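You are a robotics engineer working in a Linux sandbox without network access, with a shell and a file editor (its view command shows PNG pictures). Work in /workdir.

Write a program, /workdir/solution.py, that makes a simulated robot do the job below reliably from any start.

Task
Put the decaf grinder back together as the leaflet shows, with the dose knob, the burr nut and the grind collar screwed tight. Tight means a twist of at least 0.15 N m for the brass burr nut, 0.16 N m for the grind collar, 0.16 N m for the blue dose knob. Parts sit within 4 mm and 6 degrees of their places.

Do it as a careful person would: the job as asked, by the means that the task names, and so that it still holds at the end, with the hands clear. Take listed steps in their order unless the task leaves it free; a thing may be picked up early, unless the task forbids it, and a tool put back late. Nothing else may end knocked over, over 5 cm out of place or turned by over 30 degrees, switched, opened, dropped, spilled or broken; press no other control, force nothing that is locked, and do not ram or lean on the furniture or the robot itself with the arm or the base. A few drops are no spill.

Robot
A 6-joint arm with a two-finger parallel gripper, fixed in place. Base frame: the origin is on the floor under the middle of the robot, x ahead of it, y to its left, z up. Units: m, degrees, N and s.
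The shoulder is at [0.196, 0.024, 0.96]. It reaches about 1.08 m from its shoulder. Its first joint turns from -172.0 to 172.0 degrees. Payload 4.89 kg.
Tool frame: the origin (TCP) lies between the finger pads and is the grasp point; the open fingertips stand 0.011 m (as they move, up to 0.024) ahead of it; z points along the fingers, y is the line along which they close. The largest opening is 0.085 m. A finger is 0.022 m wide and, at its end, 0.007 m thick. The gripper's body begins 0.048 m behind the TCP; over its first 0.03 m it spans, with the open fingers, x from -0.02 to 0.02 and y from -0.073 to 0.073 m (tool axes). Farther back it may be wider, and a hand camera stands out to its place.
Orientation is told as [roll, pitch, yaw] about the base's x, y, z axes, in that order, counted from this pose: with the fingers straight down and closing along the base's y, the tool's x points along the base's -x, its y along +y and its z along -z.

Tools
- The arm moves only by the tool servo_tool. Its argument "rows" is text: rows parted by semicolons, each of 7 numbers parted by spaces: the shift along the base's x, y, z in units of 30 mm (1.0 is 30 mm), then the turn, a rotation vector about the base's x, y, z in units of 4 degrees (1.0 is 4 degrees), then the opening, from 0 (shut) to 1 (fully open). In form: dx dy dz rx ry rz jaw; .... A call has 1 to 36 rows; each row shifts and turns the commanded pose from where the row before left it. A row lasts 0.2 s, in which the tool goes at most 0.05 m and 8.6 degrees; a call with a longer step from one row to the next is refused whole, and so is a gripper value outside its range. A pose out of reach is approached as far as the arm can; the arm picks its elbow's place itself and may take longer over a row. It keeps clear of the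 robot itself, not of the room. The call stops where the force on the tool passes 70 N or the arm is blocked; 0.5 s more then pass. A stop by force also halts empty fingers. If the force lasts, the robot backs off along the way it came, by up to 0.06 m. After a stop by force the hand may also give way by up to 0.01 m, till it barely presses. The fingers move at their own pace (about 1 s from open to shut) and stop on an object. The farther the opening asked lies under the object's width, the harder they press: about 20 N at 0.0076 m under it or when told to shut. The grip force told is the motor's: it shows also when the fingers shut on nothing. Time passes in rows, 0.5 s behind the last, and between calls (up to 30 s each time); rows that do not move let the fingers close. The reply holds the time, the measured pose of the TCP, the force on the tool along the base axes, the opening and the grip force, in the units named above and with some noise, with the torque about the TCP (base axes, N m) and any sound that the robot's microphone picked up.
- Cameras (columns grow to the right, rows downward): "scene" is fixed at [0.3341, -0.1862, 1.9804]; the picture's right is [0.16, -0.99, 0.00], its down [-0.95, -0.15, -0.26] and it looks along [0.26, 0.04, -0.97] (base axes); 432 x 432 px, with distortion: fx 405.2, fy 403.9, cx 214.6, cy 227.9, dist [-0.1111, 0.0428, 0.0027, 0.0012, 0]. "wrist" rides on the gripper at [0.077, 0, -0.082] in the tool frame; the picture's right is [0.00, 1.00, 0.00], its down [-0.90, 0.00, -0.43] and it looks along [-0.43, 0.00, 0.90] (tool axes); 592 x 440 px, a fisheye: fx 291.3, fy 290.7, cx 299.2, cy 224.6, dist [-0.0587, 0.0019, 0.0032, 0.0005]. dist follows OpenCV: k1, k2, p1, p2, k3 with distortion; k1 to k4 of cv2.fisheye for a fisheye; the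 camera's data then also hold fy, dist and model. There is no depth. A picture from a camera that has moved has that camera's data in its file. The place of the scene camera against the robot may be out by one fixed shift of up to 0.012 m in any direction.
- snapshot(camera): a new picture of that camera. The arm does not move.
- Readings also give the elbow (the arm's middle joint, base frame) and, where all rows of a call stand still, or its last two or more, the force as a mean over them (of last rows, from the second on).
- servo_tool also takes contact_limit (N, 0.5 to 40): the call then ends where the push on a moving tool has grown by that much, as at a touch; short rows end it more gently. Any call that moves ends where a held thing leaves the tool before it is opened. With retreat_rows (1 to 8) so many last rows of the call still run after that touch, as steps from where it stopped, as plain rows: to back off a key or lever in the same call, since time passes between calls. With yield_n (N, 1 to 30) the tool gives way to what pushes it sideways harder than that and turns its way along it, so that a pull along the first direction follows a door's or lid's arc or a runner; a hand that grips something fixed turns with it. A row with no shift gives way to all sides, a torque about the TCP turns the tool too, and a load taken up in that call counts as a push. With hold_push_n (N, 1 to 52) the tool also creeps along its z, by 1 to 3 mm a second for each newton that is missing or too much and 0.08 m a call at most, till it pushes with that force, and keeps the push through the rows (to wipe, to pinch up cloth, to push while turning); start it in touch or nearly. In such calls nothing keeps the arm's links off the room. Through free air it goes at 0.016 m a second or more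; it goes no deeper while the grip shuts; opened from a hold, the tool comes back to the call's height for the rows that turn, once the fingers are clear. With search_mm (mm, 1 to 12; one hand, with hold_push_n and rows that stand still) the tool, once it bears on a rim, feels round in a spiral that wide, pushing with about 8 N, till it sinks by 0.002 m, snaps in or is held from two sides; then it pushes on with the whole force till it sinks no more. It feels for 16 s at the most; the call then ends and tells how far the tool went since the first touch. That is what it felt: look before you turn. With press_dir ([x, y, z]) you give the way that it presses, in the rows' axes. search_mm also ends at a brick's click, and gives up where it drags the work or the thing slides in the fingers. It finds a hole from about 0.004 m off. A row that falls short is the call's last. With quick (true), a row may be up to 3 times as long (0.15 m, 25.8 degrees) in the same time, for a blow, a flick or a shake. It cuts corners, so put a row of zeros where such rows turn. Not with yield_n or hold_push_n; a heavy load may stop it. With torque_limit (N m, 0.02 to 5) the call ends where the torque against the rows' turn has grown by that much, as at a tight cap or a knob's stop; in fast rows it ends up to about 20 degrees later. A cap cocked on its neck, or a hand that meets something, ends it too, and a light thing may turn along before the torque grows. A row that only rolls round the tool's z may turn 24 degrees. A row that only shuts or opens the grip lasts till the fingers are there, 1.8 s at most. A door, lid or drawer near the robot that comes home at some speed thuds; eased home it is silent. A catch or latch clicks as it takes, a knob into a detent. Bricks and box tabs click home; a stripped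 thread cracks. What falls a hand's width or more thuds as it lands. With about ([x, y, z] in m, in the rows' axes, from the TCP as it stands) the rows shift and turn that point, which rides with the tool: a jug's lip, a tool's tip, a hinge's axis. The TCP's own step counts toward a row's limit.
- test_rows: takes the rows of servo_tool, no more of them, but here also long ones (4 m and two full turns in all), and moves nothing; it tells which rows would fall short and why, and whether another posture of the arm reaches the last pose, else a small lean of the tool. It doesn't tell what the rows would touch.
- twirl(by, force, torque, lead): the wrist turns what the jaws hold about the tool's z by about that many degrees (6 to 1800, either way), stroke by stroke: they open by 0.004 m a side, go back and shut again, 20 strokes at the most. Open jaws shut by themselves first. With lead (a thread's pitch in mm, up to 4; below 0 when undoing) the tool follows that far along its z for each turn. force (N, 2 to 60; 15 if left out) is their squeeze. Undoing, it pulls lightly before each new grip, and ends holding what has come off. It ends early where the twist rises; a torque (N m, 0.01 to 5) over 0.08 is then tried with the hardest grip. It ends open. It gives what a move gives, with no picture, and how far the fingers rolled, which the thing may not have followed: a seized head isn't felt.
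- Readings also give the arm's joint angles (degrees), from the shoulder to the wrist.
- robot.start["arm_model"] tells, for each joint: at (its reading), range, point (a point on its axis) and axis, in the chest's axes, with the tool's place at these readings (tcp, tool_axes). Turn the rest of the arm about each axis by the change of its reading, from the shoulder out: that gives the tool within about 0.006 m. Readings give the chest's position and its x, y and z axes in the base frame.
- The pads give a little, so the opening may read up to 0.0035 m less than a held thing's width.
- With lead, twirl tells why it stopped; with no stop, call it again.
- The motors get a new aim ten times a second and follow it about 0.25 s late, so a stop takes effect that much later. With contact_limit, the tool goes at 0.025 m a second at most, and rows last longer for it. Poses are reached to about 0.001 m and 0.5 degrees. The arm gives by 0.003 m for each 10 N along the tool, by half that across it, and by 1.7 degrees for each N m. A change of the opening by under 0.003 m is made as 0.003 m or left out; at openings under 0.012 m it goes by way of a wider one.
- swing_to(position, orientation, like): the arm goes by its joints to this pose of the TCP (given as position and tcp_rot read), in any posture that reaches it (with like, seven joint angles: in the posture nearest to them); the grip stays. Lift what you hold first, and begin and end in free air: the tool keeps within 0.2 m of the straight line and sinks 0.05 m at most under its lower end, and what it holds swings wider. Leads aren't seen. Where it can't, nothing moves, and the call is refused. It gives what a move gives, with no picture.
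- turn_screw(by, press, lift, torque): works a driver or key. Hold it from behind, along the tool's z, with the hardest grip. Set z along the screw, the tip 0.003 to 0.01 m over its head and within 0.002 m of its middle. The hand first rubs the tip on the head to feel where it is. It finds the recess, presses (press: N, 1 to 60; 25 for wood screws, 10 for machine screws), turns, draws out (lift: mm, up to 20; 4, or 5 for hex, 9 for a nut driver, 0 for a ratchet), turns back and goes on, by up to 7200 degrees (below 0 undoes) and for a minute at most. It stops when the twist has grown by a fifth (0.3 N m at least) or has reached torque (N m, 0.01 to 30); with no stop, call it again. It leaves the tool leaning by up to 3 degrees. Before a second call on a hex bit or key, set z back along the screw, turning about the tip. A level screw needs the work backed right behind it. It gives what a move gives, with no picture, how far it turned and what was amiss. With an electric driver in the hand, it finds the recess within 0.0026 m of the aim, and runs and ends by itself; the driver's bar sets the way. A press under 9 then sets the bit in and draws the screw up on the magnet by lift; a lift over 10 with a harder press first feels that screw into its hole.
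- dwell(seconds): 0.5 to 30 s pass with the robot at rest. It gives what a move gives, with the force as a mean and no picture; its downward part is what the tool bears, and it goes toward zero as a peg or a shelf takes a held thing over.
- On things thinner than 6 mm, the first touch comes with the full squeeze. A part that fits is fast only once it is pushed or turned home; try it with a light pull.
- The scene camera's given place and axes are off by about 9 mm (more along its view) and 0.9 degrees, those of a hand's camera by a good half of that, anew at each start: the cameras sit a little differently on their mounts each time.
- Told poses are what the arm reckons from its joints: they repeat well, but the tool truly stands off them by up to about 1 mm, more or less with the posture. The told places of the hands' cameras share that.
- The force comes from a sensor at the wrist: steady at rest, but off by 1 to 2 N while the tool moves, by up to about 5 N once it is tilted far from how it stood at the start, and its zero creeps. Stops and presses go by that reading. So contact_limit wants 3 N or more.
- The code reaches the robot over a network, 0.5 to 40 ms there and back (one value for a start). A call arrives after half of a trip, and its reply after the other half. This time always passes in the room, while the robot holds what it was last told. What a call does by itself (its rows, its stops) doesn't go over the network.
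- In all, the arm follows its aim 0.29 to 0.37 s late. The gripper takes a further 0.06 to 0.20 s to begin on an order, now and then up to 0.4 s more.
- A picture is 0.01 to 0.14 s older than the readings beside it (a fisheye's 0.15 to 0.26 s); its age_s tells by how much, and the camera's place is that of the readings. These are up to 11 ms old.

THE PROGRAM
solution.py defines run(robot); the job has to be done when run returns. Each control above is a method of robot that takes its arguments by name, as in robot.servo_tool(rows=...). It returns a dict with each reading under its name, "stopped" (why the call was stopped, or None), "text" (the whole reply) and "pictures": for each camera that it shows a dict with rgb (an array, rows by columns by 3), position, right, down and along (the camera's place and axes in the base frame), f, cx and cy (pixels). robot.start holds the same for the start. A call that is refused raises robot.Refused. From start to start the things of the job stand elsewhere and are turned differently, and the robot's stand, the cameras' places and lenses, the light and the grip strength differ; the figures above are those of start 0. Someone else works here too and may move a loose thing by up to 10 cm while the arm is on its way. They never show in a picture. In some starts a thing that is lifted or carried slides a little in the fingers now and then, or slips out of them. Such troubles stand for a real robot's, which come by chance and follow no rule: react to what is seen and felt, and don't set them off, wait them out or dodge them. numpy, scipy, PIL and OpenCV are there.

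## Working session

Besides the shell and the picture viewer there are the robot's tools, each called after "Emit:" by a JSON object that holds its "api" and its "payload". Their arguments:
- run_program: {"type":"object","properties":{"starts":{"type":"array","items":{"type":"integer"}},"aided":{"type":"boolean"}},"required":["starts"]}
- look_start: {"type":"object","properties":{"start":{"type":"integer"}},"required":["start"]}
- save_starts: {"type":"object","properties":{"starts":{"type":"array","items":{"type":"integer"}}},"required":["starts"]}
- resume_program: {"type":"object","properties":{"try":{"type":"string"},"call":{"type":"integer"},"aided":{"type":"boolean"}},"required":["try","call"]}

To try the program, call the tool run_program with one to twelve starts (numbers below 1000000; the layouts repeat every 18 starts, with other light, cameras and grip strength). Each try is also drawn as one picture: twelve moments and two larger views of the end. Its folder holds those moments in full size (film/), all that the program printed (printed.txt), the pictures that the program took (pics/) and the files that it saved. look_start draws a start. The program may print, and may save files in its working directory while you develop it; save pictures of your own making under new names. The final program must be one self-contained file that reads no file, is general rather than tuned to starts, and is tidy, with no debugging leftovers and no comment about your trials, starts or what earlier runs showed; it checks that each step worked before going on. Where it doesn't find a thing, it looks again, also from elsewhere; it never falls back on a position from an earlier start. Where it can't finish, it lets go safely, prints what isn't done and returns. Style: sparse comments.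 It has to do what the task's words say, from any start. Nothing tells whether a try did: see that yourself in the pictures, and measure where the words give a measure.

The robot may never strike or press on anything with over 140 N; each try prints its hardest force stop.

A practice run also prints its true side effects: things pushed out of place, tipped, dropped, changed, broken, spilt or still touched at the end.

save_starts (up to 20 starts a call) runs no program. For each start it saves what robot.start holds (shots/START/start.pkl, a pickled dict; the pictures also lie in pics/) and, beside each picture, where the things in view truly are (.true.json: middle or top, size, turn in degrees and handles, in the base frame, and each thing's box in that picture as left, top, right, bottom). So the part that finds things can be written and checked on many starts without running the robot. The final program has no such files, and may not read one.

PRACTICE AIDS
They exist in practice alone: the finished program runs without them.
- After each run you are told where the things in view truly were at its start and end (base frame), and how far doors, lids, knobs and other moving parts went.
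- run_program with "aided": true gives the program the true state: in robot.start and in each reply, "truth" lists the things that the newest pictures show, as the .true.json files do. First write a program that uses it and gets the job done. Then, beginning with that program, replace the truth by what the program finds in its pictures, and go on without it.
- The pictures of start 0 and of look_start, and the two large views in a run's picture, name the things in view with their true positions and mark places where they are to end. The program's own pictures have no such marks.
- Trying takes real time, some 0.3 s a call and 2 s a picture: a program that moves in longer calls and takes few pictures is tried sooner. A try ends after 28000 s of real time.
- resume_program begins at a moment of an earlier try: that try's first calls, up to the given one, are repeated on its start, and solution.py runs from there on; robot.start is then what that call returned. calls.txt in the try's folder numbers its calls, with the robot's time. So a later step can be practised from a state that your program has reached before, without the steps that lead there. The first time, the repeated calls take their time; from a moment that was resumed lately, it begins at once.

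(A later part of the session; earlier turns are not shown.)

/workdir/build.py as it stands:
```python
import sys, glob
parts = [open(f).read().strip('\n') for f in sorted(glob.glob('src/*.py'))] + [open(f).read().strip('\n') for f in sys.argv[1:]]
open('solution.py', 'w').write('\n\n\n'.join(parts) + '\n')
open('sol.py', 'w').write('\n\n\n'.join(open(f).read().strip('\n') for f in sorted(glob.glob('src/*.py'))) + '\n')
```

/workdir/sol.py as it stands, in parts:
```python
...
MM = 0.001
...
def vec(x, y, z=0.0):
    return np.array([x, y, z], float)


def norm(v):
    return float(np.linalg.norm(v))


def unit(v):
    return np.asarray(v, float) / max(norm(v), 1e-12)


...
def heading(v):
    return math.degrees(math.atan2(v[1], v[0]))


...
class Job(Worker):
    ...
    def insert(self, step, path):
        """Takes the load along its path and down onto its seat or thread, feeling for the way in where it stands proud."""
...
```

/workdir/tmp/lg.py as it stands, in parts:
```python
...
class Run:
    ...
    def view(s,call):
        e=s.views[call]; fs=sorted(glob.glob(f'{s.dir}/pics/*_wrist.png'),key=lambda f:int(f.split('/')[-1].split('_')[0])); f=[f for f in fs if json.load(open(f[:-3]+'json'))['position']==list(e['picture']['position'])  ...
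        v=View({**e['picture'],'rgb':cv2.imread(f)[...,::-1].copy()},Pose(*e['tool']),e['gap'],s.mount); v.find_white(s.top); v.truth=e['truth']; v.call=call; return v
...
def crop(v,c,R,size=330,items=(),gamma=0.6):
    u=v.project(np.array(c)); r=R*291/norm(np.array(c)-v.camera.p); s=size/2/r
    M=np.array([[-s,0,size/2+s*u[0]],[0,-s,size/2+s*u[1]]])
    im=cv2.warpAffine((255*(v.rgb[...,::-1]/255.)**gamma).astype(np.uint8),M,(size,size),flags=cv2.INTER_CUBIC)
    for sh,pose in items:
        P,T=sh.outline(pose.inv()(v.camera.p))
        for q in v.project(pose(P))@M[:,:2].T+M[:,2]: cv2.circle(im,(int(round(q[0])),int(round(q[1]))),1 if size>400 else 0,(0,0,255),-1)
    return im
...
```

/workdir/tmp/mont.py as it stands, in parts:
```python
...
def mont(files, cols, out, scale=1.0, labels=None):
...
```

```bash
cd /workdir && python3 build.py dev/log.py && grep -c DROP solution.py; cat tmp/n1.py; cat tmp/lg.py; cat tmp/drops.py
```

```text
0
import sys; sys.path.insert(0,'tmp')
from lg import *
def tr(R,call,kind):
    out=[]
    for t in R.true(call,kind):
        out.append((r1(R.g.inv()(np.array(t['centre']))),round(wrap(t['yaw']-R.g.yaw),1),t.get('tilt',0),r1(np.array(t['foot_top_z'])-0.74)))
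    return out
def story(R,kind,words=None):
    for e in R.notes:
        w=e['words']
        if (kind_of(w[1]) if isinstance(w[1],str) else kind_of(w[1][0]))==kind and w[0]!='stray' and (not words or w[0] in words):
            v=e['values']; s=''
            for k,x in v.items():
                if isinstance(x,tuple) and len(x)==2 and k!='tool':
                    P=R.g.inv()*Pose(*x); s+=f' {k} {r1(P.p)} yaw {P.yaw:.1f} tilt {P.tilt:.1f}'
                elif k=='height': s+=f' h {x*1000:.1f}'
                elif isinstance(x,float): s+=f' {k} {x:.2f}'
                elif k=='found': s+=str({n:(round(a,2),r1(R.g.inv()(b)),round(c)) for n,(a,b,c) in x.items()})
                elif k!='tool': s+=f' {k} {str(x)[:90]}'
            print(e['call'],w,s,tr(R,e['call'],kind) if e['call'] in R.views else '')
if __name__=='__main__':
    for n in sys.argv[2].split(','):
        print('==',n); story(Run(n),sys.argv[1],sys.argv[3].split(',') if len(sys.argv)>3 else None)
import sys,pickle,json,glob; sys.path.insert(0,'.'); sys.path.insert(0,'tmp')
from sol import *
from mont import mont
FULL={'pan':'grounds pan','star':'dosing star','sweeper':'green sweeper','ring':'clear doser ring','doser lid':'silver doser lid','burr':'lower burr','spring':'small spring','carrier':'upper burr carrier','pin':'red stop pin','hopper':'bean hopper','guard':'finger guard','hopper lid':'black hopper lid','knob':'blue dose knob','nut':'brass burr nut','collar':'grind collar'}
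def r1(x,k=1000): return np.round(np.array(x)*k,1).tolist()
class Run:
    def __init__(s,name):
        s.dir=glob.glob(f'runs/*{name}')[0] if not name.startswith('runs') else name
        s.L=pickle.load(open(s.dir+'/log.pkl','rb')); s.states=[e for e in s.L if e['what']=='state']
        st=s.states[0]['state']; s.mount=Pose(*st['mount']); s.g=Pose(*st['things']['grinder'][1:3]); s.views={e['call']:e for e in s.L if e['what']=='view'}
        s.notes=[e for e in s.L if e['what']=='note']; s.top=Scene(s.g).tabletop
    def view(s,call):
        e=s.views[call]; fs=sorted(glob.glob(f'{s.dir}/pics/*_wrist.png'),key=lambda f:int(f.split('/')[-1].split('_')[0])); f=[f for f in fs if json.load(open(f[:-3]+'json'))['position']==list(e['picture']['position']) and json.load(open(f[:-3]+'json'))['age_s']==e['picture']['age_s']][0]
        v=View({**e['picture'],'rgb':cv2.imread(f)[...,::-1].copy()},Pose(*e['tool']),e['gap'],s.mount); v.find_white(s.top); v.truth=e['truth']; v.call=call; return v
    def scene(s,call):
        st=[e for e in s.states if e['call']<=call][-1]['state']; sc=Scene(s.g); sc.things={n:Thing(k,Pose(p,R),l) for n,(k,p,R,l) in st['things'].items()}; return sc
    def true(s,call,kind): return [t for t in s.views[call]['truth'] or [] if t['name']==FULL[kind_of(kind)]]
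    def calls(s,a,b):
        for e in s.L:
            if a<=e['call']<=b:
                if e['what']=='call':
                    r=e['reading']; print(e['call'],r['time_s'],e['name'][:5],e['rows'],e['args'],np.round(s.g.inv()(r['position'])*1000).astype(int).tolist(),[round(k) for k in r['tcp_rot']],r['ft_force'],r['ft_torque'],round(r['finger_gap']*1000,1),(r['stopped'] or '')[:60],e['extra'] or '')
                elif e['what']=='note': print('    ',e['words'],{k:(r1(s.g.inv()(v[0])) if isinstance(v,tuple) else round(v,2) if isinstance(v,float) else v) for k,v in e['values'].items()})
def crop(v,c,R,size=330,items=(),gamma=0.6):
    u=v.project(np.array(c)); r=R*291/norm(np.array(c)-v.camera.p); s=size/2/r
    M=np.array([[-s,0,size/2+s*u[0]],[0,-s,size/2+s*u[1]]])
    im=cv2.warpAffine((255*(v.rgb[...,::-1]/255.)**gamma).astype(np.uint8),M,(size,size),flags=cv2.INTER_CUBIC)
    for sh,pose in items:
        P,T=sh.outline(pose.inv()(v.camera.p))
        for q in v.project(pose(P))@M[:,:2].T+M[:,2]: cv2.circle(im,(int(round(q[0])),int(round(q[1]))),1 if size>400 else 0,(0,0,255),-1)
    return im
def whole(v): return (255*(v.rgb[::-1,::-1,::-1]/255.)**0.7).astype(np.uint8)
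if __name__=='__main__' and len(sys.argv)>3: Run(sys.argv[1]).calls(int(sys.argv[2]),int(sys.argv[3]))
import sys; sys.path.insert(0,'tmp')
from n1 import *
def cases(*runs):
    out=[]
    for d in sorted(sum([glob.glob(f'runs/{n}_start*') for n in runs],[])):
        R=Run(d)
        for i,e in enumerate(R.L):
            if e['what']=='note' and e['words'][0]=='dropped':
                name=e['words'][1]; end=next((j for j in range(i,len(R.L)) if R.L[j]['what']=='state'),len(R.L))
                seg=R.L[i:end]; stop=next((j for j,k in enumerate(seg) if k['what']=='call' and k['args'].get('contact_limit')),len(seg))
                views=[k for k in seg[:stop] if k['what']=='view']; at=Pose(*e['values']['pose'])
                before=[t for k in R.L[:i] if k['what']=='view' for t in k['truth'] or [] if t['name']==FULL[kind_of(name)]]
                ts=[t for k in views for t in k['truth'] or [] if t['name']==FULL[kind_of(name)]]
                if kind_of(name)=='spring': ts=[t for t in ts if all(norm(np.array(t['centre'])-b['centre'])>0.003 for b in before)]
                out.append(dict(R=R,run=d[5:],name=name,call=e['call'],t=e['values']['t'],at=at,true=ts[0] if ts else None,views=[k['call'] for k in views],failed=any(k['what']=='note' and k['words'][0]=='failed' for k in seg)))
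    return out
if __name__=='__main__':
    C=cases(*sys.argv[1:]); order=[s.kind for s in STEPS]
    for c in sorted(C,key=lambda c:order.index(kind_of(c['name']))):
        g=c['R'].g.inv(); t=c['true']; f=lambda p:' '.join(f'{v:4.0f}' for v in g(p)*1000)
        print(f"{c['run'][-2:]} {c['name']:10s} c{c['call']:4d} t{c['t']:4.1f} |{f(c['at'].p)} ->",f"{f(np.array(t['centre']))} tilt {t.get('tilt',0):3d}" if t else '?','FAIL' if c['failed'] else '')
```

Emit:
{"api": "run_program", "payload": {"starts": [38,40,41,43,47,49,51,52], "aided": true}}

```text
start 38: the program ran to its end; ended at 877 s after 335 calls; force stops 0; side effects: none; picture: runs/012_start38/film.png
truly, at the start (base frame, m): grounds pan middle [0.611, -0.289, 0.753], turned -86.0 degrees; dosing star middle [0.751, -0.147, 0.753], turned -86.0 degrees; green sweeper middle [0.628, -0.43, 0.748], turned -22.0 degrees; clear doser ring middle [0.759, -0.264, 0.771], turned -75.0 degrees; silver doser lid middle [0.764, -0.411, 0.755], turned -115.0 degrees; lower burr middle [0.75, 0.166, 0.753], turned 129.0 degrees; small spring middle [0.645, 0.187, 0.756], turned -15.0 degrees; upper burr carrier middle [0.877, 0.173, 0.767], turned -58.0 degrees; red stop pin middle [0.568, 0.111, 0.763], turned -9.0 degrees; bean hopper middle [0.927, -0.186, 0.795], turned -75.0 degrees; finger guard middle [0.596, -0.115, 0.77], turned 160.0 degrees; black hopper lid middle [0.946, -0.404, 0.755], turned -66.0 degrees; blue dose knob middle [0.588, 0.067, 0.747], turned 120.0 degrees; brass burr nut middle [0.693, 0.454, 0.747], turned -118.0 degrees; grind collar middle [0.891, 0.31, 0.769], turned -89.0 degrees; decaf grinder body middle [0.807, -0.002, 0.845], turned -90.0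 degrees
truly, at the end (base frame, m): grounds pan middle [0.689, 0.0, 0.771], turned -91.0 degrees; clear doser ring middle [0.701, 0.0, 0.866], turned -60.0 degrees; silver doser lid middle [0.701, 0.0, 0.906], turned -86.0 degrees; lower burr middle [0.82, 0.0, 0.923], turned 119.0 degrees; small spring middle [0.798, 0.039, 0.936], turned 144.0 degrees; small spring middle [0.838, 0.407, 0.748], turned -66.0 degrees; small spring middle [0.864, 0.001, 0.936], turned 154.0 degrees; upper burr carrier middle [0.877, 0.173, 0.767], turned -58.0 degrees; red stop pin middle [0.568, 0.111, 0.763], turned -9.0 degrees; bean hopper middle [0.927, -0.186, 0.795], turned -75.0 degrees; finger guard middle [0.596, -0.115, 0.77], turned 160.0 degrees; black hopper lid middle [0.946, -0.404, 0.755], turned -66.0 degrees; brass burr nut middle [0.82, 0.0, 0.942], turned -157.0 degrees; grind collar middle [0.891, 0.31, 0.769], turned -89.0 degrees; decaf grinder body middle [0.807, -0.002, 0.845], turned -90.0 degrees
spring 2: it is not where it was
spring 2: it is not where it was
spring 2: it has not stayed on its seat
spring 3: it is not where it was
spring 3: it is not where it was
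spring 3: it is not where it was
spring 3: it is not where it was
spring 3: it is not where it was
spring 3: it is not where it was
spring 3: it is not where it was
spring 3: it is not where it was
Stopped: the spring 3 could not be fitted. Not done: spring 3, carrier, collar, pin, hopper, guard, hopper lid.
time 877.3 calls 335 cpu 82

start 40: the program ran to its end; ended at 1013 s after 349 calls; force stops 0; side effects: none; picture: runs/012_start40/film.png
truly, at the start (base frame, m): grounds pan middle [0.599, -0.353, 0.753], turned -4.0 degrees; dosing star middle [0.742, -0.197, 0.753], turned -84.0 degrees; green sweeper middle [0.594, -0.125, 0.748], turned 111.0 degrees; clear doser ring middle [0.722, -0.316, 0.771], turned -88.0 degrees; silver doser lid middle [0.706, -0.528, 0.755], turned -171.0 degrees; lower burr middle [0.753, 0.116, 0.753], turned -161.0 degrees; upper burr carrier middle [0.88, 0.127, 0.767], turned -63.0 degrees; red stop pin middle [0.686, 0.137, 0.763], turned -96.0 degrees; bean hopper middle [0.957, -0.501, 0.79], turned -1.0 degrees; finger guard middle [0.72, -0.419, 0.77], turned 127.0 degrees; black hopper lid middle [0.904, -0.368, 0.755], turned -91.0 degrees; blue dose knob middle [0.591, 0.222, 0.747], turned 172.0 degrees; brass burr nut middle [0.7, 0.336, 0.747], turned -27.0 degrees; grind collar middle [0.851, 0.312, 0.769], turned 138.0 degrees
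truly, at the end (base frame, m): grounds pan middle [0.69, -0.051, 0.771], turned -90.0 degrees; clear doser ring middle [0.7, -0.05, 0.866], turned -73.0 degrees; silver doser lid middle [0.7, -0.05, 0.906], turned -140.0 degrees; red stop pin middle [0.82, -0.119, 0.913], turned 173.0 degrees; bean hopper middle [0.82, -0.051, 1.014], turned 34.0 degrees; black hopper lid middle [0.82, -0.05, 1.073], turned -76.0 degrees; grind collar middle [0.82, -0.05, 0.947], turned 112.0 degrees; decaf grinder body middle [0.807, -0.052, 0.845], turned -90.0 degrees
The grinder is assembled.
time 1012.8 calls 349 cpu 62

start 41: the program ran to its end; ended at 306 s after 165 calls; force stops 0; side effects: none; picture: runs/012_start41/film.png
truly, at the start (base frame, m): grounds pan middle [0.517, -0.409, 0.753], turned 11.0 degrees; dosing star middle [0.678, -0.276, 0.753], turned -40.0 degrees; green sweeper middle [0.547, -0.298, 0.748], turned -140.0 degrees; clear doser ring middle [0.644, -0.415, 0.771], turned -86.0 degrees; silver doser lid middle [0.623, -0.584, 0.755], turned -56.0 degrees; lower burr middle [0.685, 0.066, 0.753], turned 136.0 degrees; upper burr carrier middle [0.807, 0.055, 0.767], turned -82.0 degrees; red stop pin middle [0.469, -0.157, 0.763], turned 38.0 degrees; bean hopper middle [0.853, -0.27, 0.795], turned -108.0 degrees; finger guard middle [0.776, -0.618, 0.77], turned -170.0 degrees; black hopper lid middle [0.793, -0.418, 0.755], turned -94.0 degrees; blue dose knob middle [0.577, 0.223, 0.747], turned 65.0 degrees; brass burr nut middle [0.501, 0.237, 0.747], turned -64.0 degrees; grind collar middle [0.777, 0.212, 0.769], turned -91.0 degrees; peg board middle [0.539, 0.099, 0.751], turned -75.0 degrees; decaf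 grinder body middle [0.707, -0.102, 0.845], turned -90.0 degrees
truly, at the end (base frame, m): grounds pan middle [0.59, -0.1, 0.771], turned -90.0 degrees; dosing star middle [0.678, -0.276, 0.753], turned -40.0 degrees; green sweeper middle [0.547, -0.298, 0.748], turned -140.0 degrees; clear doser ring middle [0.644, -0.415, 0.771], turned -86.0 degrees; silver doser lid middle [0.623, -0.584, 0.755], turned -56.0 degrees; lower burr middle [0.685, 0.066, 0.753], turned 136.0 degrees; small spring middle [0.498, -0.028, 0.748], turned -178.0 degrees; small spring middle [0.667, 0.261, 0.748], turned 173.0 degrees; small spring middle [0.518, 0.038, 0.748], turned -141.0 degrees; upper burr carrier middle [0.807, 0.055, 0.767], turned -82.0 degrees; red stop pin middle [0.469, -0.157, 0.763], turned 38.0 degrees; bean hopper middle [0.853, -0.27, 0.795], turned -108.0 degrees; finger guard middle [0.776, -0.618, 0.77], turned -170.0 degrees; black hopper lid middle [0.793, -0.418, 0.755], turned -94.0 degrees; blue dose knob middle [0.577, 0.223, 0.747], turned 65.0 degrees; brass burr nut middle [0.501, 0.237, 0.747], turned -64.0 degrees
pan: it slipped out of the fingers
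pan: it sits off its place
pan: the fingers missed it
pan: the fingers missed it
pan: the fingers missed it
pan: it is not where it was
pan: the fingers missed it
pan: the fingers missed it
Stopped: the pan could not be fitted. Not done: pan, star, sweeper, knob, ring, doser lid, burr, nut, spring 1, spring 2, spring 3, carrier, collar, pin, hopper, guard, hopper lid.
time 305.7 calls 165 cpu 57

start 43: the program ran to its end; ended at 907 s after 327 calls; force stops 0; side effects: none; picture: runs/012_start43/film.png
truly, at the start (base frame, m): grounds pan middle [0.504, -0.186, 0.753], turned -14.0 degrees; dosing star middle [0.648, -0.126, 0.753], turned -101.0 degrees; green sweeper middle [0.489, -0.057, 0.748], turned 61.0 degrees; clear doser ring middle [0.642, -0.252, 0.771], turned -112.0 degrees; silver doser lid middle [0.569, -0.393, 0.755], turned -100.0 degrees; lower burr middle [0.681, 0.217, 0.753], turned -89.0 degrees; small spring middle [0.467, 0.094, 0.748], turned 40.0 degrees; small spring middle [0.639, 0.285, 0.748], turned -19.0 degrees; small spring middle [0.451, 0.05, 0.748], turned -29.0 degrees; upper burr carrier middle [0.797, 0.268, 0.767], turned -167.0 degrees; red stop pin middle [0.615, 0.342, 0.763], turned -159.0 degrees; bean hopper middle [0.835, -0.117, 0.795], turned -72.0 degrees; finger guard middle [0.858, -0.386, 0.77], turned -125.0 degrees; black hopper lid middle [0.78, -0.265, 0.755], turned -90.0 degrees; blue dose knob middle [0.479, 0.327, 0.747], turned 2.0 degrees; brass burr nut middle [0.474, 0.219, 0.747], turned -73.0 degrees
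truly, at the end (base frame, m): grounds pan middle [0.589, 0.05, 0.771], turned -90.0 degrees; clear doser ring middle [0.601, 0.05, 0.866], turned -82.0 degrees; silver doser lid middle [0.601, 0.051, 0.906], turned -56.0 degrees; lower burr middle [0.72, 0.05, 0.923], turned -104.0 degrees; small spring middle [0.764, 0.05, 0.936], turned 22.0 degrees; small spring middle [0.697, 0.088, 0.936], turned -19.0 degrees; upper burr carrier middle [0.797, 0.268, 0.767], turned -167.0 degrees; red stop pin middle [0.615, 0.342, 0.763], turned -159.0 degrees; bean hopper middle [0.835, -0.117, 0.795], turned -72.0 degrees; finger guard middle [0.858, -0.386, 0.77], turned -125.0 degrees; black hopper lid middle [0.78, -0.265, 0.755], turned -90.0 degrees; brass burr nut middle [0.72, 0.05, 0.942], turned 38.0 degrees; grind collar middle [0.722, 0.42, 0.769], turned 163.0 degrees; decaf grinder body middle [0.706, 0.049, 0.845], turned -90.0 degrees
sweeper: it is not where it was
nut: it slipped out of the fingers
spring 3: it slipped out of the fingers
Stopped: the spring 3 was not found. Not done: spring 3, carrier, collar, pin, hopper, guard, hopper lid.
time 907.3 calls 327 cpu 70

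start 47: the program ran to its end; ended at 1102 s after 421 calls; force stops 0; side effects: none; picture: runs/012_start47/film.png
truly, at the start (base frame, m): grounds pan middle [0.551, -0.184, 0.753], turned -5.0 degrees; dosing star middle [0.664, -0.089, 0.753], turned -87.0 degrees; green sweeper middle [0.532, -0.066, 0.748], turned -68.0 degrees; clear doser ring middle [0.693, -0.204, 0.771], turned -100.0 degrees; silver doser lid middle [0.659, -0.397, 0.755], turned -106.0 degrees; lower burr middle [0.519, 0.202, 0.753], turned -111.0 degrees; small spring middle [0.598, 0.363, 0.748], turned 175.0 degrees; upper burr carrier middle [0.845, 0.205, 0.767], turned 161.0 degrees; red stop pin middle [0.753, 0.198, 0.763], turned -42.0 degrees; bean hopper middle [0.847, -0.108, 0.795], turned -81.0 degrees; finger guard middle [0.527, -0.33, 0.77], turned -175.0 degrees; black hopper lid middle [0.949, -0.38, 0.755], turned 145.0 degrees; blue dose knob middle [0.88, 0.384, 0.747], turned 138.0 degrees; brass burr nut middle [0.826, 0.427, 0.747], turned -150.0 degrees; grind collar middle [0.629, 0.494, 0.769], turned 134.0 degrees; decaf grinder body middle [0.757, 0.048, 0.845], turned -90.0 degrees
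truly, at the end (base frame, m): grounds pan middle [0.64, 0.049, 0.771], turned -90.0 degrees; dosing star middle [0.65, 0.05, 0.848], turned -91.0 degrees; clear doser ring middle [0.65, 0.05, 0.866], turned -85.0 degrees; silver doser lid middle [0.65, 0.05, 0.906], turned -76.0 degrees; bean hopper middle [0.77, 0.05, 1.014], turned -67.0 degrees; black hopper lid middle [0.77, 0.05, 1.073], turned 175.0 degrees; grind collar middle [0.77, 0.05, 0.947], turned 91.0 degrees; decaf grinder body middle [0.756, 0.049, 0.845], turned -90.0 degrees
The grinder is assembled.
time 1102.0 calls 421 cpu 87

start 49: the program ran to its end; ended at 170 s after 86 calls; force stops 0; side effects: none; picture: runs/012_start49/film.png
truly, at the start (base frame, m): grounds pan middle [0.622, -0.308, 0.753], turned 3.0 degrees; dosing star middle [0.694, -0.156, 0.753], turned -52.0 degrees; green sweeper middle [0.59, -0.117, 0.748], turned -132.0 degrees; clear doser ring middle [0.745, -0.27, 0.771], turned -90.0 degrees; silver doser lid middle [0.776, -0.391, 0.755], turned -1.0 degrees; lower burr middle [0.557, -0.008, 0.753], turned -153.0 degrees; upper burr carrier middle [0.901, 0.214, 0.767], turned 9.0 degrees; red stop pin middle [0.827, 0.138, 0.763], turned -67.0 degrees; bean hopper middle [0.769, -0.131, 0.779], turned -103.0 degrees; finger guard middle [0.956, -0.349, 0.77], turned 127.0 degrees; black hopper lid middle [1.084, -0.258, 0.755], turned 54.0 degrees; blue dose knob middle [0.811, 0.302, 0.747], turned -144.0 degrees; brass burr nut middle [0.785, 0.192, 0.747], turned -39.0 degrees; grind collar middle [0.84, 0.411, 0.769], turned 22.0 degrees
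truly, at the end (base frame, m): grounds pan middle [0.69, 0.0, 0.771], turned -90.0 degrees; dosing star middle [0.694, -0.156, 0.753], turned -52.0 degrees; green sweeper middle [0.59, -0.117, 0.748], turned -132.0 degrees; clear doser ring middle [0.745, -0.27, 0.771], turned -90.0 degrees; silver doser lid middle [0.776, -0.391, 0.755], turned -1.0 degrees; lower burr middle [0.557, -0.008, 0.753], turned -153.0 degrees; small spring middle [0.589, 0.096, 0.748], turned 115.0 degrees; small spring middle [0.728, 0.266, 0.748], turned 55.0 degrees; upper burr carrier middle [0.901, 0.214, 0.767], turned 9.0 degrees; red stop pin middle [0.827, 0.138, 0.763], turned -67.0 degrees; bean hopper middle [0.769, -0.131, 0.779], turned -103.0 degrees; finger guard middle [0.956, -0.349, 0.77], turned 127.0 degrees; black hopper lid middle [1.084, -0.258, 0.755], turned 54.0 degrees; blue dose knob middle [0.811, 0.302, 0.747], turned -144.0 degrees; brass burr nut middle [0.785, 0.192, 0.747], turned -39.0 degrees; grind collar middle [0.84, 0.411, 0.769], turned 22.0 degrees
Stopped: the star was not found. Not done: star, sweeper, knob, ring, doser lid, burr, nut, spring 1, spring 2, spring 3, carrier, collar, pin, hopper, guard, hopper lid.
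time 170.1 calls 86 cpu 51

start 51: the program ran to its end; ended at 994 s after 320 calls; force stops 0; side effects: none; picture: runs/012_start51/film.png
truly, at the start (base frame, m): grounds pan middle [0.411, -0.209, 0.753], turned 71.0 degrees; dosing star middle [0.535, -0.148, 0.753], turned 100.0 degrees; green sweeper middle [0.39, -0.004, 0.748], turned -57.0 degrees; clear doser ring middle [0.545, -0.27, 0.771], turned -90.0 degrees; silver doser lid middle [0.498, -0.401, 0.755], turned 22.0 degrees; lower burr middle [0.558, 0.166, 0.753], turned -3.0 degrees; small spring middle [0.414, 0.364, 0.748], turned -43.0 degrees; small spring middle [0.703, 0.339, 0.748], turned -73.0 degrees; small spring middle [0.365, 0.098, 0.748], turned 17.0 degrees; upper burr carrier middle [0.661, 0.145, 0.767], turned 7.0 degrees; red stop pin middle [0.499, 0.125, 0.763], turned -127.0 degrees; bean hopper middle [0.855, -0.064, 0.79], turned 3.0 degrees; finger guard middle [0.855, -0.381, 0.77], turned -84.0 degrees; black hopper lid middle [0.715, -0.306, 0.755], turned -82.0 degrees; blue dose knob middle [0.386, 0.208, 0.747], turned 29.0 degrees; brass burr nut middle [0.554, 0.443, 0.747], turned 1.0 degrees
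truly, at the end (base frame, m): grounds pan middle [0.493, -0.001, 0.771], turned -90.0 degrees; clear doser ring middle [0.5, 0.0, 0.866], turned -60.0 degrees; silver doser lid middle [0.501, -0.001, 0.906], turned 67.0 degrees; upper burr carrier middle [0.616, 0.009, 0.951], turned 30.0 degrees; red stop pin middle [0.62, -0.069, 0.913], turned 128.0 degrees; bean hopper middle [0.96, -0.063, 0.778], turned 5.0 degrees; finger guard middle [0.855, -0.381, 0.77], turned -84.0 degrees; black hopper lid middle [0.715, -0.306, 0.755], turned -82.0 degrees; grind collar middle [0.62, 0.0, 0.947], turned -103.0 degrees; decaf grinder body middle [0.607, -0.002, 0.845], turned -90.0 degrees
spring 3: it is not where it was
hopper: it is not where it was
Stopped: the hopper cannot be gripped where it is. Not done: hopper, guard, hopper lid.
time 994.4 calls 320 cpu 68

start 52: the program ran to its end; ended at 965 s after 379 calls; force stops 0; side effects: gr board is still touched; picture: runs/012_start52/film.png
truly, at the start (base frame, m): grounds pan middle [0.659, -0.273, 0.753], turned 5.0 degrees; dosing star middle [0.785, -0.212, 0.753], turned -25.0 degrees; green sweeper middle [0.637, -0.146, 0.748], turned -37.0 degrees; clear doser ring middle [0.798, -0.344, 0.771], turned -91.0 degrees; silver doser lid middle [0.714, -0.501, 0.755], turned 164.0 degrees; lower burr middle [0.816, 0.102, 0.753], turned -60.0 degrees; upper burr carrier middle [0.935, 0.18, 0.767], turned -115.0 degrees; red stop pin middle [0.594, 0.034, 0.763], turned -19.0 degrees; bean hopper middle [1.103, -0.153, 0.79], turned 79.0 degrees; finger guard middle [0.849, -0.474, 0.77], turned -16.0 degrees; black hopper lid middle [1.065, -0.349, 0.755], turned 53.0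 degrees; blue dose knob middle [0.643, -0.082, 0.747], turned -70.0 degrees; brass burr nut middle [0.814, 0.227, 0.747], turned -172.0 degrees; grind collar middle [0.878, 0.332, 0.769], turned -22.0 degrees
truly, at the end (base frame, m): grounds pan middle [0.74, -0.051, 0.771], turned -90.0 degrees; clear doser ring middle [0.751, -0.05, 0.866], turned -75.0 degrees; silver doser lid middle [0.751, -0.05, 0.906], turned -166.0 degrees; lower burr middle [0.87, -0.05, 0.923], turned -75.0 degrees; small spring middle [0.848, -0.011, 0.936], turned -168.0 degrees; small spring middle [0.838, -0.081, 0.934], turned 104.0 degrees; upper burr carrier middle [0.935, 0.18, 0.767], turned -115.0 degrees; red stop pin middle [0.594, 0.034, 0.763], turned -19.0 degrees; bean hopper middle [1.103, -0.153, 0.79], turned 79.0 degrees; finger guard middle [0.849, -0.474, 0.77], turned -16.0 degrees; black hopper lid middle [1.065, -0.349, 0.755], turned 53.0 degrees; brass burr nut middle [0.87, -0.05, 0.942], turned 168.0 degrees; grind collar middle [0.878, 0.332, 0.769], turned -22.0 degrees; peg board middle [0.633, -0.248, 1.131], turned -127.0 degrees; decaf grinder body middle [0.856, -0.051, 0.845], turned -90.0 degrees
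spring 2: it is not where it was
spring 2: the fingers missed it
spring 3: it has not stayed on its seat
spring 3: it is not where it was
spring 3: the fingers missed it
spring 3: the fingers missed it
spring 3: the fingers missed it
spring 3: the fingers missed it
spring 3: the fingers missed it
spring 3: the fingers missed it
Stopped: the spring 3 could not be fitted. Not done: spring 3, carrier, collar, pin, hopper, guard, hopper lid.
time 965.3 calls 379 cpu 80
```

```bash
cd /workdir
python3 tmp/n1.py spring 012_start38 | cut -c1-420
```

```text
== 012_start38
185 ('sight', 'spring 1')  score 0.97 pose [-220.1, -31.2, 0.0] yaw 0.0 tilt 0.0 old [-222.6, -37.5, 5.2] yaw 60.0 tilt 90.0 [([-174.6, 187.6, 16.2], -15.2, 0, [8.0, 24.0]), ([19.1, 407.0, 8.2], -66.2, 0, [0.0, 16.0]), ([-220.2, -30.3, 8.2], 140.8, 0, [0.0, 16.0])]
187 ('sight', 'spring 1')  score 0.96 pose [-219.8, -30.9, 0.0] yaw 0.0 tilt 0.0 old [-220.1, -31.2, 0.0] yaw 0.0 tilt 0.0 [([-174.6, 187.6, 16.2], -15.2, 0, [8.0, 24.0]), ([-220.2, -30.3, 8.2], 140.8, 0, [0.0, 16.0])]
190 ('gripped', 'spring 1')  pose [-220.2, -31.5, 0.0] yaw 0.0 tilt 0.0 old [-220.2, -31.5, 0.0] yaw 0.0 tilt 0.0 [([-220.2, -31.3, 8.2], 139.8, 0, [0.0, 16.0])]
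198 ('lowered', 'spring 1')  h 0.1 pose [44.3, 0.5, 187.6] yaw 14.9 tilt 0.4 
201 ('seen', 'spring 1')  score 0.85 pose [44.3, 0.1, 187.5] yaw 15.0 tilt 0.0 old [44.0, 0.0, 187.5] yaw 15.0 tilt 0.0 [([-174.6, 187.6, 16.2], -15.2, 0, [8.0, 24.0]), ([19.1, 407.0, 8.2], -66.2, 0, [0.0, 16.0]), ([43.9, 0.9, 196.2], 153.8, 0, [188.0, 204.0])]
206 ('sight', 'spring 2')  score 0.90 pose [-182.2, 185.9, 13.2] yaw 15.0 tilt 90.0 old [-177.2, 180.0, 13.2] yaw 75.0 tilt 90.0 [([-174.6, 187.6, 16.2], -15.2, 0, [8.0, 24.0]), ([19.1, 407.0, 8.2], -66.2, 0, [0.0, 16.0])]
208 ('sight', 'spring 2')  score 0.89 pose [-174.8, 187.7, 8.0] yaw 0.0 tilt 0.0 old [-182.2, 185.9, 13.2] yaw 15.0 tilt 90.0 [([-174.6, 187.6, 16.2], -15.2, 0, [8.0, 24.0])]
214 ('sight', 'spring 2')  score 0.89 pose [-181.9, 185.9, 13.2] yaw 15.0 tilt 90.0 old [-174.8, 187.7, 8.0] yaw 0.0 tilt 0.0 [([-174.6, 187.6, 16.2], -15.2, 0, [8.0, 24.0]), ([19.1, 407.0, 8.2], -66.2, 0, [0.0, 16.0])]
216 ('sight', 'spring 2')  score 0.90 pose [-174.5, 187.7, 8.0] yaw 0.0 tilt 0.0 old [-181.9, 185.9, 13.2] yaw 15.0 tilt 90.0 [([-174.6, 187.6, 16.2], -15.2, 0, [8.0, 24.0])]
222 ('sight', 'spring 2')  score 0.90 pose [-181.9, 185.9, 13.2] yaw 15.0 tilt 90.0 old [-174.5, 187.7, 8.0] yaw 0.0 tilt 0.0 [([-174.6, 187.6, 16.2], -15.2, 0, [8.0, 24.0]), ([19.1, 407.0, 8.2], -66.2, 0, [0.0, 16.0])]
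224 ('sight', 'spring 2')  score 0.90 pose [-182.5, 185.6, 13.2] yaw 15.0 tilt 90.0 old [-181.9, 185.9, 13.2] yaw 15.0 tilt 90.0 [([-174.6, 187.6, 16.2], -15.2, 0, [8.0, 24.0])]
228 ('gripped', 'spring 2')  pose [-182.5, 185.6, 13.2] yaw 15.0 tilt 90.0 old [-182.5, 185.6, 13.2] yaw 15.0 tilt 90.0 [([-174.6, 187.6, 16.2], -8.2, 0, [8.0, 24.0])]
237 ('lowered', 'spring 2')  h 12.2 pose [-21.7, 37.8, 207.7] yaw -59.9 tilt 0.4 
238 ('searched', 'spring 2')  h -9.8 pose [-31.6, 43.5, 185.7] yaw -63.9 tilt 1.1 
241 ('seen', 'spring 2')  score 0.26 pose [-23.0, 41.0, 187.5] yaw -60.0 tilt 0.0 old [-22.0, 38.1, 187.5] yaw -60.0 tilt 0.0 [([-73.7, 141.3, 6.2], -8.2, 90, [-2.0, 13.0]), ([43.9, 0.9, 196.2], 153.8, 0, [188.0, 204.0])]
243 ('seen', 'spring 2')  score 0.46 pose [-21.7, 37.7, 187.5] yaw -60.0 tilt 0.0 old [-22.0, 38.1, 187.5] yaw -60.0 tilt 0.0 [([-73.7, 141.3, 6.2], -8.2, 90, [-2.0, 13.0]), ([19.1, 407.0, 8.2], -66.2, 0, [0.0, 16.0]), ([43.9, 0.9, 196.2], 153.8, 0, [188.0, 204.0])]
249 ('search', ['spring 2']) {'spring 2': (np.float64(0.72), [-75.0, 134.1, 5.2], 90)} [([-73.7, 141.3, 6.2], -8.2, 90, [-2.0, 13.0]), ([19.1, 407.0, 8.2], -66.2, 0, [0.0, 16.0]), ([43.9, 0.9, 196.2], 153.8, 0, [188.0, 204.0])]
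255 ('sight', 'spring 2')  score 0.93 pose [-74.4, 133.8, 5.2] yaw 75.0 tilt 90.0 old [-75.0, 134.1, 5.2] yaw 75.0 tilt 90.0 [([-73.7, 141.3, 6.2], -8.2, 90, [-2.0, 13.0]), ([19.1, 407.0, 8.2], -66.2, 0, [0.0, 16.0])]
257 ('sight', 'spring 2')  score 0.94 pose [-74.7, 133.8, 5.2] yaw 75.0 tilt 90.0 old [-74.4, 133.8, 5.2] yaw 75.0 tilt 90.0 [([-73.7, 141.3, 6.2], -8.2, 90, [-2.0, 13.0])]
261 ('gripped', 'spring 2')  pose [-75.0, 133.9, 5.2] yaw 75.0 tilt 90.0 old [-75.0, 133.9, 5.2] yaw 75.0 tilt 90.0 [([-72.7, 142.3, 6.2], -16.2, 90, [-2.0, 13.0])]
265 ('lowered', 'spring 2')  h 11.7 pose [-21.1, 37.8, 207.2] yaw -60.2 tilt 0.3 
266 ('searched', 'spring 2')  h -2.9 pose [-21.0, 37.3, 192.6] yaw -60.1 tilt 0.5 
269 ('seen', 'spring 2')  score 0.51 pose [-23.5, 41.0, 187.5] yaw -60.0 tilt 0.0 old [-22.0, 38.1, 187.5] yaw -60.0 tilt 0.0 [([-22.0, 39.1, 196.2], 143.8, 0, [188.0, 204.0]), ([43.9, 0.9, 196.2], 153.8, 0, [188.0, 204.0])]
271 ('seen', 'spring 2')  score 0.66 pose [-22.7, 39.9, 187.5] yaw -60.0 tilt 0.0 old [-22.0, 38.1, 187.5] yaw -60.0 tilt 0.0 [([-22.0, 39.1, 196.2], 143.8, 0, [188.0, 204.0]), ([19.1, 407.0, 8.2], -66.2, 0, [0.0, 16.0]), ([43.9, 0.9, 196.2], 153.8, 0, [188.0, 204.0])]
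276 ('sight', 'spring 3')  score 0.94 pose [13.7, 403.7, 5.2] yaw 30.0 tilt 90.0 old [20.3, 407.7, 0.0] yaw 0.0 tilt 0.0 [([19.1, 407.0, 8.2], -66.2, 0, [0.0, 16.0])]
278 ('sight', 'spring 3')  score 0.94 pose [19.7, 407.1, 0.0] yaw 0.0 tilt 0.0 old [13.7, 403.7, 5.2] yaw 30.0 tilt 90.0 [([19.1, 407.0, 8.2], -66.2, 0, [0.0, 16.0])]
284 ('sight', 'spring 3')  score 0.95 pose [13.7, 403.7, 5.2] yaw 30.0 tilt 90.0 old [19.7, 407.1, 0.0] yaw 0.0 tilt 0.0 [([19.1, 407.0, 8.2], -66.2, 0, [0.0, 16.0])]
286 ('sight', 'spring 3')  score 0.94 pose [19.7, 407.1, 0.0] yaw 0.0 tilt 0.0 old [13.7, 403.7, 5.2] yaw 30.0 tilt 90.0 [([19.1, 407.0, 8.2], -66.2, 0, [0.0, 16.0])]
292 ('sight', 'spring 3')  score 0.96 pose [13.7, 403.7, 5.2] yaw 30.0 tilt 90.0 old [19.7, 407.1, 0.0] yaw 0.0 tilt 0.0 [([19.1, 407.0, 8.2], -66.2, 0, [0.0, 16.0])]
294 ('sight', 'spring 3')  score 0.95 pose [19.7, 407.1, 0.0] yaw 0.0 tilt 0.0 old [13.7, 403.7, 5.2] yaw 30.0 tilt 90.0 [([19.1, 407.0, 8.2], -66.2, 0, [0.0, 16.0])]
300 ('sight', 'spring 3')  score 0.95 pose [14.0, 403.7, 5.2] yaw 30.0 tilt 90.0 old [19.7, 407.1, 0.0] yaw 0.0 tilt 0.0 [([19.1, 407.0, 8.2], -66.2, 0, [0.0, 16.0])]
302 ('sight', 'spring 3')  score 0.94 pose [19.7, 407.1, 0.0] yaw 0.0 tilt 0.0 old [14.0, 403.7, 5.2] yaw 30.0 tilt 90.0 [([19.1, 407.0, 8.2], -66.2, 0, [0.0, 16.0])]
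308 ('sight', 'spring 3')  score 0.94 pose [13.2, 405.6, 5.2] yaw 15.0 tilt 90.0 old [19.7, 407.1, 0.0] yaw 0.0 tilt 0.0 [([19.1, 407.0, 8.2], -66.2, 0, [0.0, 16.0])]
310 ('sight', 'spring 3')  score 0.94 pose [20.0, 407.1, 0.0] yaw 0.0 tilt 0.0 old [13.2, 405.6, 5.2] yaw 15.0 tilt 90.0 [([19.1, 407.0, 8.2], -66.2, 0, [0.0, 16.0])]
316 ('sight', 'spring 3')  score 0.96 pose [14.0, 404.0, 5.2] yaw 30.0 tilt 90.0 old [20.0, 407.1, 0.0] yaw 0.0 tilt 0.0 [([19.1, 407.0, 8.2], -66.2, 0, [0.0, 16.0])]
318 ('sight', 'spring 3')  score 0.96 pose [20.0, 407.4, 0.0] yaw 0.0 tilt 0.0 old [14.0, 404.0, 5.2] yaw 30.0 tilt 90.0 [([19.1, 407.0, 8.2], -66.2, 0, [0.0, 16.0])]
324 ('sight', 'spring 3')  score 0.95 pose [14.0, 404.0, 5.2] yaw 30.0 tilt 90.0 old [20.0, 407.4, 0.0] yaw 0.0 tilt 0.0 [([19.1, 407.0, 8.2], -66.2, 0, [0.0, 16.0])]
326 ('sight', 'spring 3')  score 0.95 pose [19.7, 407.4, 0.0] yaw 0.0 tilt 0.0 old [14.0, 404.0, 5.2] yaw 30.0 tilt 90.0 [([19.1, 407.0, 8.2], -66.2, 0, [0.0, 16.0])]
332 ('sight', 'spring 3')  score 0.95 pose [14.0, 403.4, 5.2] yaw 30.0 tilt 90.0 old [19.7, 407.4, 0.0] yaw 0.0 tilt 0.0 [([19.1, 407.0, 8.2], -66.2, 0, [0.0, 16.0])]
334 ('sight', 'spring 3')  score 0.94 pose [19.7, 407.4, 0.0] yaw 0.0 tilt 0.0 old [14.0, 403.4, 5.2] yaw 30.0 tilt 90.0 [([19.1, 407.0, 8.2], -66.2, 0, [0.0, 16.0])]
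```

```bash
cd /workdir && python3 tmp/n1.py spring 012_start52 | cut -c1-400
```

```text
== 012_start52
182 ('sight', 'spring 1')  score 0.95 pose [-250.8, 163.4, 0.0] yaw -0.0 tilt 0.0 old [-250.8, 162.8, 0.0] yaw -0.0 tilt 0.0 [([-171.8, 330.4, 8.7], -134.0, 0, [0.0, 16.0]), ([-171.8, 267.4, 16.7], 146.0, 0, [8.0, 24.0]), ([-250.9, 163.5, 8.7], 115.0, 0, [0.0, 16.0])]
184 ('sight', 'spring 1')  score 0.95 pose [-250.5, 163.4, 0.0] yaw -0.0 tilt 0.0 old [-250.8, 163.4, 0.0] yaw -0.0 tilt 0.0 [([-171.8, 330.4, 8.7], -134.0, 0, [0.0, 16.0]), ([-250.9, 163.5, 8.7], 115.0, 0, [0.0, 16.0])]
188 ('gripped', 'spring 1')  pose [-250.5, 163.2, 0.0] yaw -0.0 tilt 0.0 old [-250.5, 163.2, 0.0] yaw -0.0 tilt 0.0 [([-171.8, 330.4, 8.7], -134.0, 0, [0.0, 16.0]), ([-250.9, 163.5, 8.7], 110.0, 0, [0.0, 16.0])]
192 ('lowered', 'spring 1')  h 0.7 pose [44.3, 0.4, 188.2] yaw -15.0 tilt 0.2 
195 ('seen', 'spring 1')  score 0.88 pose [45.4, 0.4, 187.5] yaw -15.0 tilt 0.0 old [44.0, 0.0, 187.5] yaw -15.0 tilt 0.0 [([-171.8, 330.4, 8.7], -134.0, 0, [0.0, 16.0]), ([-171.8, 267.4, 16.7], 146.0, 0, [8.0, 24.0]), ([44.1, 0.3, 196.7], 96.0, 0, [188.0, 204.0])]
200 ('sight', 'spring 2')  score 0.93 pose [-176.8, 325.5, 5.2] yaw 45.0 tilt 90.0 old [-176.3, 323.7, 5.2] yaw 60.0 tilt 90.0 [([-171.8, 330.4, 8.7], -134.0, 0, [0.0, 16.0]), ([-171.8, 267.4, 16.7], 146.0, 0, [8.0, 24.0])]
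202 ('sight', 'spring 2')  score 0.93 pose [-171.4, 330.3, 0.0] yaw -0.0 tilt 0.0 old [-176.8, 325.5, 5.2] yaw 45.0 tilt 90.0 [([-171.8, 330.4, 8.7], -134.0, 0, [0.0, 16.0]), ([-171.8, 267.4, 16.7], 146.0, 0, [8.0, 24.0])]
208 ('sight', 'spring 2')  score 0.93 pose [-177.7, 324.9, 5.2] yaw 45.0 tilt 90.0 old [-171.4, 330.3, 0.0] yaw -0.0 tilt 0.0 [([-171.8, 330.4, 8.7], -134.0, 0, [0.0, 16.0]), ([-171.8, 267.4, 16.7], 146.0, 0, [8.0, 24.0])]
210 ('sight', 'spring 2')  score 0.60 pose [-177.4, 325.2, 5.2] yaw 45.0 tilt 90.0 old [-177.7, 324.9, 5.2] yaw 45.0 tilt 90.0 [([-171.8, 267.4, 16.7], 146.0, 0, [8.0, 24.0])]
218 ('sight', 'spring 2')  score 0.00 pose [-177.7, 324.9, 0.0] yaw -0.0 tilt 0.0 old [-177.4, 325.2, 5.2] yaw 45.0 tilt 90.0 [([-98.8, 342.4, 8.7], -132.0, 0, [0.0, 16.0]), ([-171.8, 267.4, 16.7], 146.0, 0, [8.0, 24.0])]
224 ('search', ['spring 2']) {'spring 2': (np.float64(0.69), [-98.6, 342.3, 0.0], 0)} [([-98.8, 342.4, 8.7], -132.0, 0, [0.0, 16.0]), ([-171.8, 267.4, 16.7], 146.0, 0, [8.0, 24.0]), ([44.1, 0.3, 196.7], 96.0, 0, [188.0, 204.0])]
228 ('sight', 'spring 2')  score 0.91 pose [-98.3, 343.2, 0.0] yaw -0.0 tilt 0.0 old [-98.6, 342.3, 0.0] yaw -0.0 tilt 0.0 [([-98.8, 342.4, 8.7], -132.0, 0, [0.0, 16.0]), ([-171.8, 267.4, 16.7], 146.0, 0, [8.0, 24.0])]
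230 ('sight', 'spring 2')  score 0.93 pose [-98.6, 342.9, 0.0] yaw -0.0 tilt 0.0 old [-98.3, 343.2, 0.0] yaw -0.0 tilt 0.0 [([-98.8, 342.4, 8.7], -132.0, 0, [0.0, 16.0]), ([-171.8, 267.4, 16.7], 146.0, 0, [8.0, 24.0])]
234 ('gripped', 'spring 2')  pose [-98.6, 343.0, 0.0] yaw -0.0 tilt 0.0 old [-98.6, 343.0, 0.0] yaw -0.0 tilt 0.0 [([-98.8, 343.4, 8.7], -132.0, 0, [0.0, 16.0]), ([-171.8, 267.4, 16.7], 146.0, 0, [8.0, 24.0])]
242 ('lowered', 'spring 2')  h 0.5 pose [-22.4, 38.9, 188.0] yaw -30.0 tilt 0.2 
245 ('seen', 'spring 2')  score 0.76 pose [-21.7, 38.3, 187.5] yaw -30.0 tilt 0.0 old [-22.0, 38.1, 187.5] yaw -30.0 tilt 0.0 [([-21.9, 39.4, 196.7], -168.0, 0, [188.0, 204.0]), ([-171.8, 267.4, 16.7], 146.0, 0, [8.0, 24.0])]
250 ('sight', 'spring 3')  score 0.88 pose [-177.8, 264.6, 13.2] yaw 30.0 tilt 90.0 old [-176.3, 263.7, 13.2] yaw 30.0 tilt 90.0 [([-21.9, 39.4, 196.7], -168.0, 0, [188.0, 204.0]), ([-171.8, 267.4, 16.7], 146.0, 0, [8.0, 24.0]), ([44.1, 0.3, 196.7], 96.0, 0, [188.0, 204.0])]
252 ('sight', 'spring 3')  score 0.86 pose [-178.1, 264.3, 13.2] yaw 30.0 tilt 90.0 old [-177.8, 264.6, 13.2] yaw 30.0 tilt 90.0 [([-171.8, 267.4, 16.7], 146.0, 0, [8.0, 24.0])]
255 ('gripped', 'spring 3')  pose [-178.1, 264.2, 13.2] yaw 30.0 tilt 90.0 old [-178.1, 264.2, 13.2] yaw 30.0 tilt 90.0 [([-171.8, 267.4, 16.7], 142.0, 1, [8.0, 24.0])]
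264 ('lowered', 'spring 3')  h 14.4 pose [-21.7, -36.8, 209.9] yaw 15.0 tilt 0.4 
265 ('searched', 'spring 3')  h -0.8 pose [-29.3, -30.9, 194.7] yaw 15.5 tilt 2.9 
268 ('seen', 'spring 3')  score 0.15 pose [-25.0, -35.3, 187.5] yaw 15.0 tilt 0.0 old [-22.0, -38.1, 187.5] yaw 15.0 tilt 0.0 [([-21.9, 39.4, 196.7], -168.0, 0, [188.0, 204.0]), ([-31.9, -30.6, 194.7], 104.0, 90, [186.0, 201.0]), ([44.1, 0.3, 196.7], 96.0, 0, [188.0, 204.0])]
270 ('seen', 'spring 3')  score 0.38 pose [-24.4, -35.3, 187.5] yaw 15.0 tilt 0.0 old [-22.0, -38.1, 187.5] yaw 15.0 tilt 0.0 [([-21.9, 39.4, 196.7], -168.0, 0, [188.0, 204.0]), ([-31.9, -30.6, 194.7], 104.0, 90, [186.0, 201.0]), ([44.1, 0.3, 196.7], 96.0, 0, [188.0, 204.0])]
308 ('search', ['spring 3']) {'spring 3': (np.float64(0.4), [-187.1, 240.0, 13.2], 90)} []
314 ('sight', 'spring 3')  score 0.58 pose [-189.7, 243.6, 13.2] yaw 15.0 tilt 90.0 old [-187.1, 240.0, 13.2] yaw 45.0 tilt 90.0 [([-21.9, 39.4, 196.7], -168.0, 0, [188.0, 204.0]), ([-31.9, -30.6, 194.7], 104.0, 90, [186.0, 201.0]), ([44.1, 0.3, 196.7], 96.0, 0, [188.0, 204.0])]
316 ('sight', 'spring 3')  score 0.57 pose [-182.0, 245.4, 8.0] yaw -0.0 tilt 0.0 old [-189.7, 243.6, 13.2] yaw 15.0 tilt 90.0 []
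322 ('sight', 'spring 3')  score 0.59 pose [-182.6, 246.0, 8.0] yaw -0.0 tilt 0.0 old [-182.0, 245.4, 8.0] yaw -0.0 tilt 0.0 [([-21.9, 39.4, 196.7], -168.0, 0, [188.0, 204.0]), ([-31.9, -30.6, 194.7], 104.0, 90, [186.0, 201.0]), ([44.1, 0.3, 196.7], 96.0, 0, [188.0, 204.0])]
324 ('sight', 'spring 3')  score 0.56 pose [-183.2, 246.0, 8.0] yaw -0.0 tilt 0.0 old [-182.6, 246.0, 8.0] yaw -0.0 tilt 0.0 []
333 ('sight', 'spring 3')  score 0.60 pose [-182.0, 247.5, 8.0] yaw -0.0 tilt 0.0 old [-183.2, 246.0, 8.0] yaw -0.0 tilt 0.0 [([-21.9, 39.4, 196.7], -168.0, 0, [188.0, 204.0]), ([-31.9, -30.6, 194.7], 104.0, 90, [186.0, 201.0]), ([44.1, 0.3, 196.7], 96.0, 0, [188.0, 204.0])]
335 ('sight', 'spring 3')  score 0.58 pose [-182.6, 247.5, 8.0] yaw -0.0 tilt 0.0 old [-182.0, 247.5, 8.0] yaw -0.0 tilt 0.0 []
344 ('sight', 'spring 3')  score 0.67 pose [-181.7, 249.3, 8.0] yaw -0.0 tilt 0.0 old [-182.6, 247.5, 8.0] yaw -0.0 tilt 0.0 [([-21.9, 39.4, 196.7], -168.0, 0, [188.0, 204.0]), ([-31.9, -30.6, 194.7], 104.0, 90, [186.0, 201.0]), ([44.1, 0.3, 196.7], 96.0, 0, [188.0, 204.0])]
346 ('sight', 'spring 3')  score 0.65 pose [-182.3, 249.0, 8.0] yaw -0.0 tilt 0.0 old [-181.7, 249.3, 8.0] yaw -0.0 tilt 0.0 []
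354 ('sight', 'spring 3')  score 0.74 pose [-181.7, 250.2, 8.0] yaw -0.0 tilt 0.0 old [-182.3, 249.0, 8.0] yaw -0.0 tilt 0.0 [([-21.9, 39.4, 196.7], -168.0, 0, [188.0, 204.0]), ([-31.9, -30.6, 194.7], 104.0, 90, [186.0, 201.0]), ([44.1, 0.3, 196.7], 96.0, 0, [188.0, 204.0])]
356 ('sight', 'spring 3')  score 0.71 pose [-182.0, 250.5, 8.0] yaw -0.0 tilt 0.0 old [-181.7, 250.2, 8.0] yaw -0.0 tilt 0.0 []
364 ('sight', 'spring 3')  score 0.74 pose [-181.4, 251.1, 8.0] yaw -0.0 tilt 0.0 old [-182.0, 250.5, 8.0] yaw -0.0 tilt 0.0 [([-21.9, 39.4, 196.7], -168.0, 0, [188.0, 204.0]), ([-31.9, -30.6, 194.7], 104.0, 90, [186.0, 201.0]), ([44.1, 0.3, 196.7], 96.0, 0, [188.0, 204.0])]
366 ('sight', 'spring 3')  score 0.68 pose [-182.0, 250.8, 8.0] yaw -0.0 tilt 0.0 old [-181.4, 251.1, 8.0] yaw -0.0 tilt 0.0 []
374 ('sight', 'spring 3')  score 0.75 pose [-182.0, 251.4, 8.0] yaw -0.0 tilt 0.0 old [-182.0, 250.8, 8.0] yaw -0.0 tilt 0.0 [([-21.9, 39.4, 196.7], -168.0, 0, [188.0, 204.0]), ([-31.9, -30.6, 194.7], 104.0, 90, [186.0, 201.0]), ([44.1, 0.3, 196.7], 96.0, 0, [188.0, 204.0])]
376 ('sight', 'spring 3')  score 0.70 pose [-182.6, 251.1, 8.0] yaw -0.0 tilt 0.0 old [-182.0, 251.4, 8.0] yaw -0.0 tilt 0.0 []
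```

```bash
cd /workdir && cat > tmp/s1.py <<'EOF'
import sys; sys.path.insert(0,'tmp')
from n1 import *
ims=[];lab=[]
for run,calls,pos in (('012_start38',(204,206,208,228),(-174.6,187.6,16)),('012_start38',(274,276,278),(19,407,8)),('012_start38',(253,255,257,261),(-73.7,141.3,6)),('012_start52',(248,250,252,255),(-171.8,267.4,16))):
    R=Run(run)
    for c in calls:
        c=max(k for k in R.views if k<=c); v=R.view(c); p=R.g(vec(*pos)*MM)
        d=v.camera.p-p
        ims.append(crop(v,p,0.025,300)); lab.append(f'{run[-2:]} c{c} d{norm(d)*1000:.0f} el{math.degrees(math.asin(unit(d)[2])):.0f} az{heading(d):.0f}')
mont(ims,5,'tmp/o.png',1,lab)
EOF
python3 tmp/s1.py
```

```text
(no output)
```

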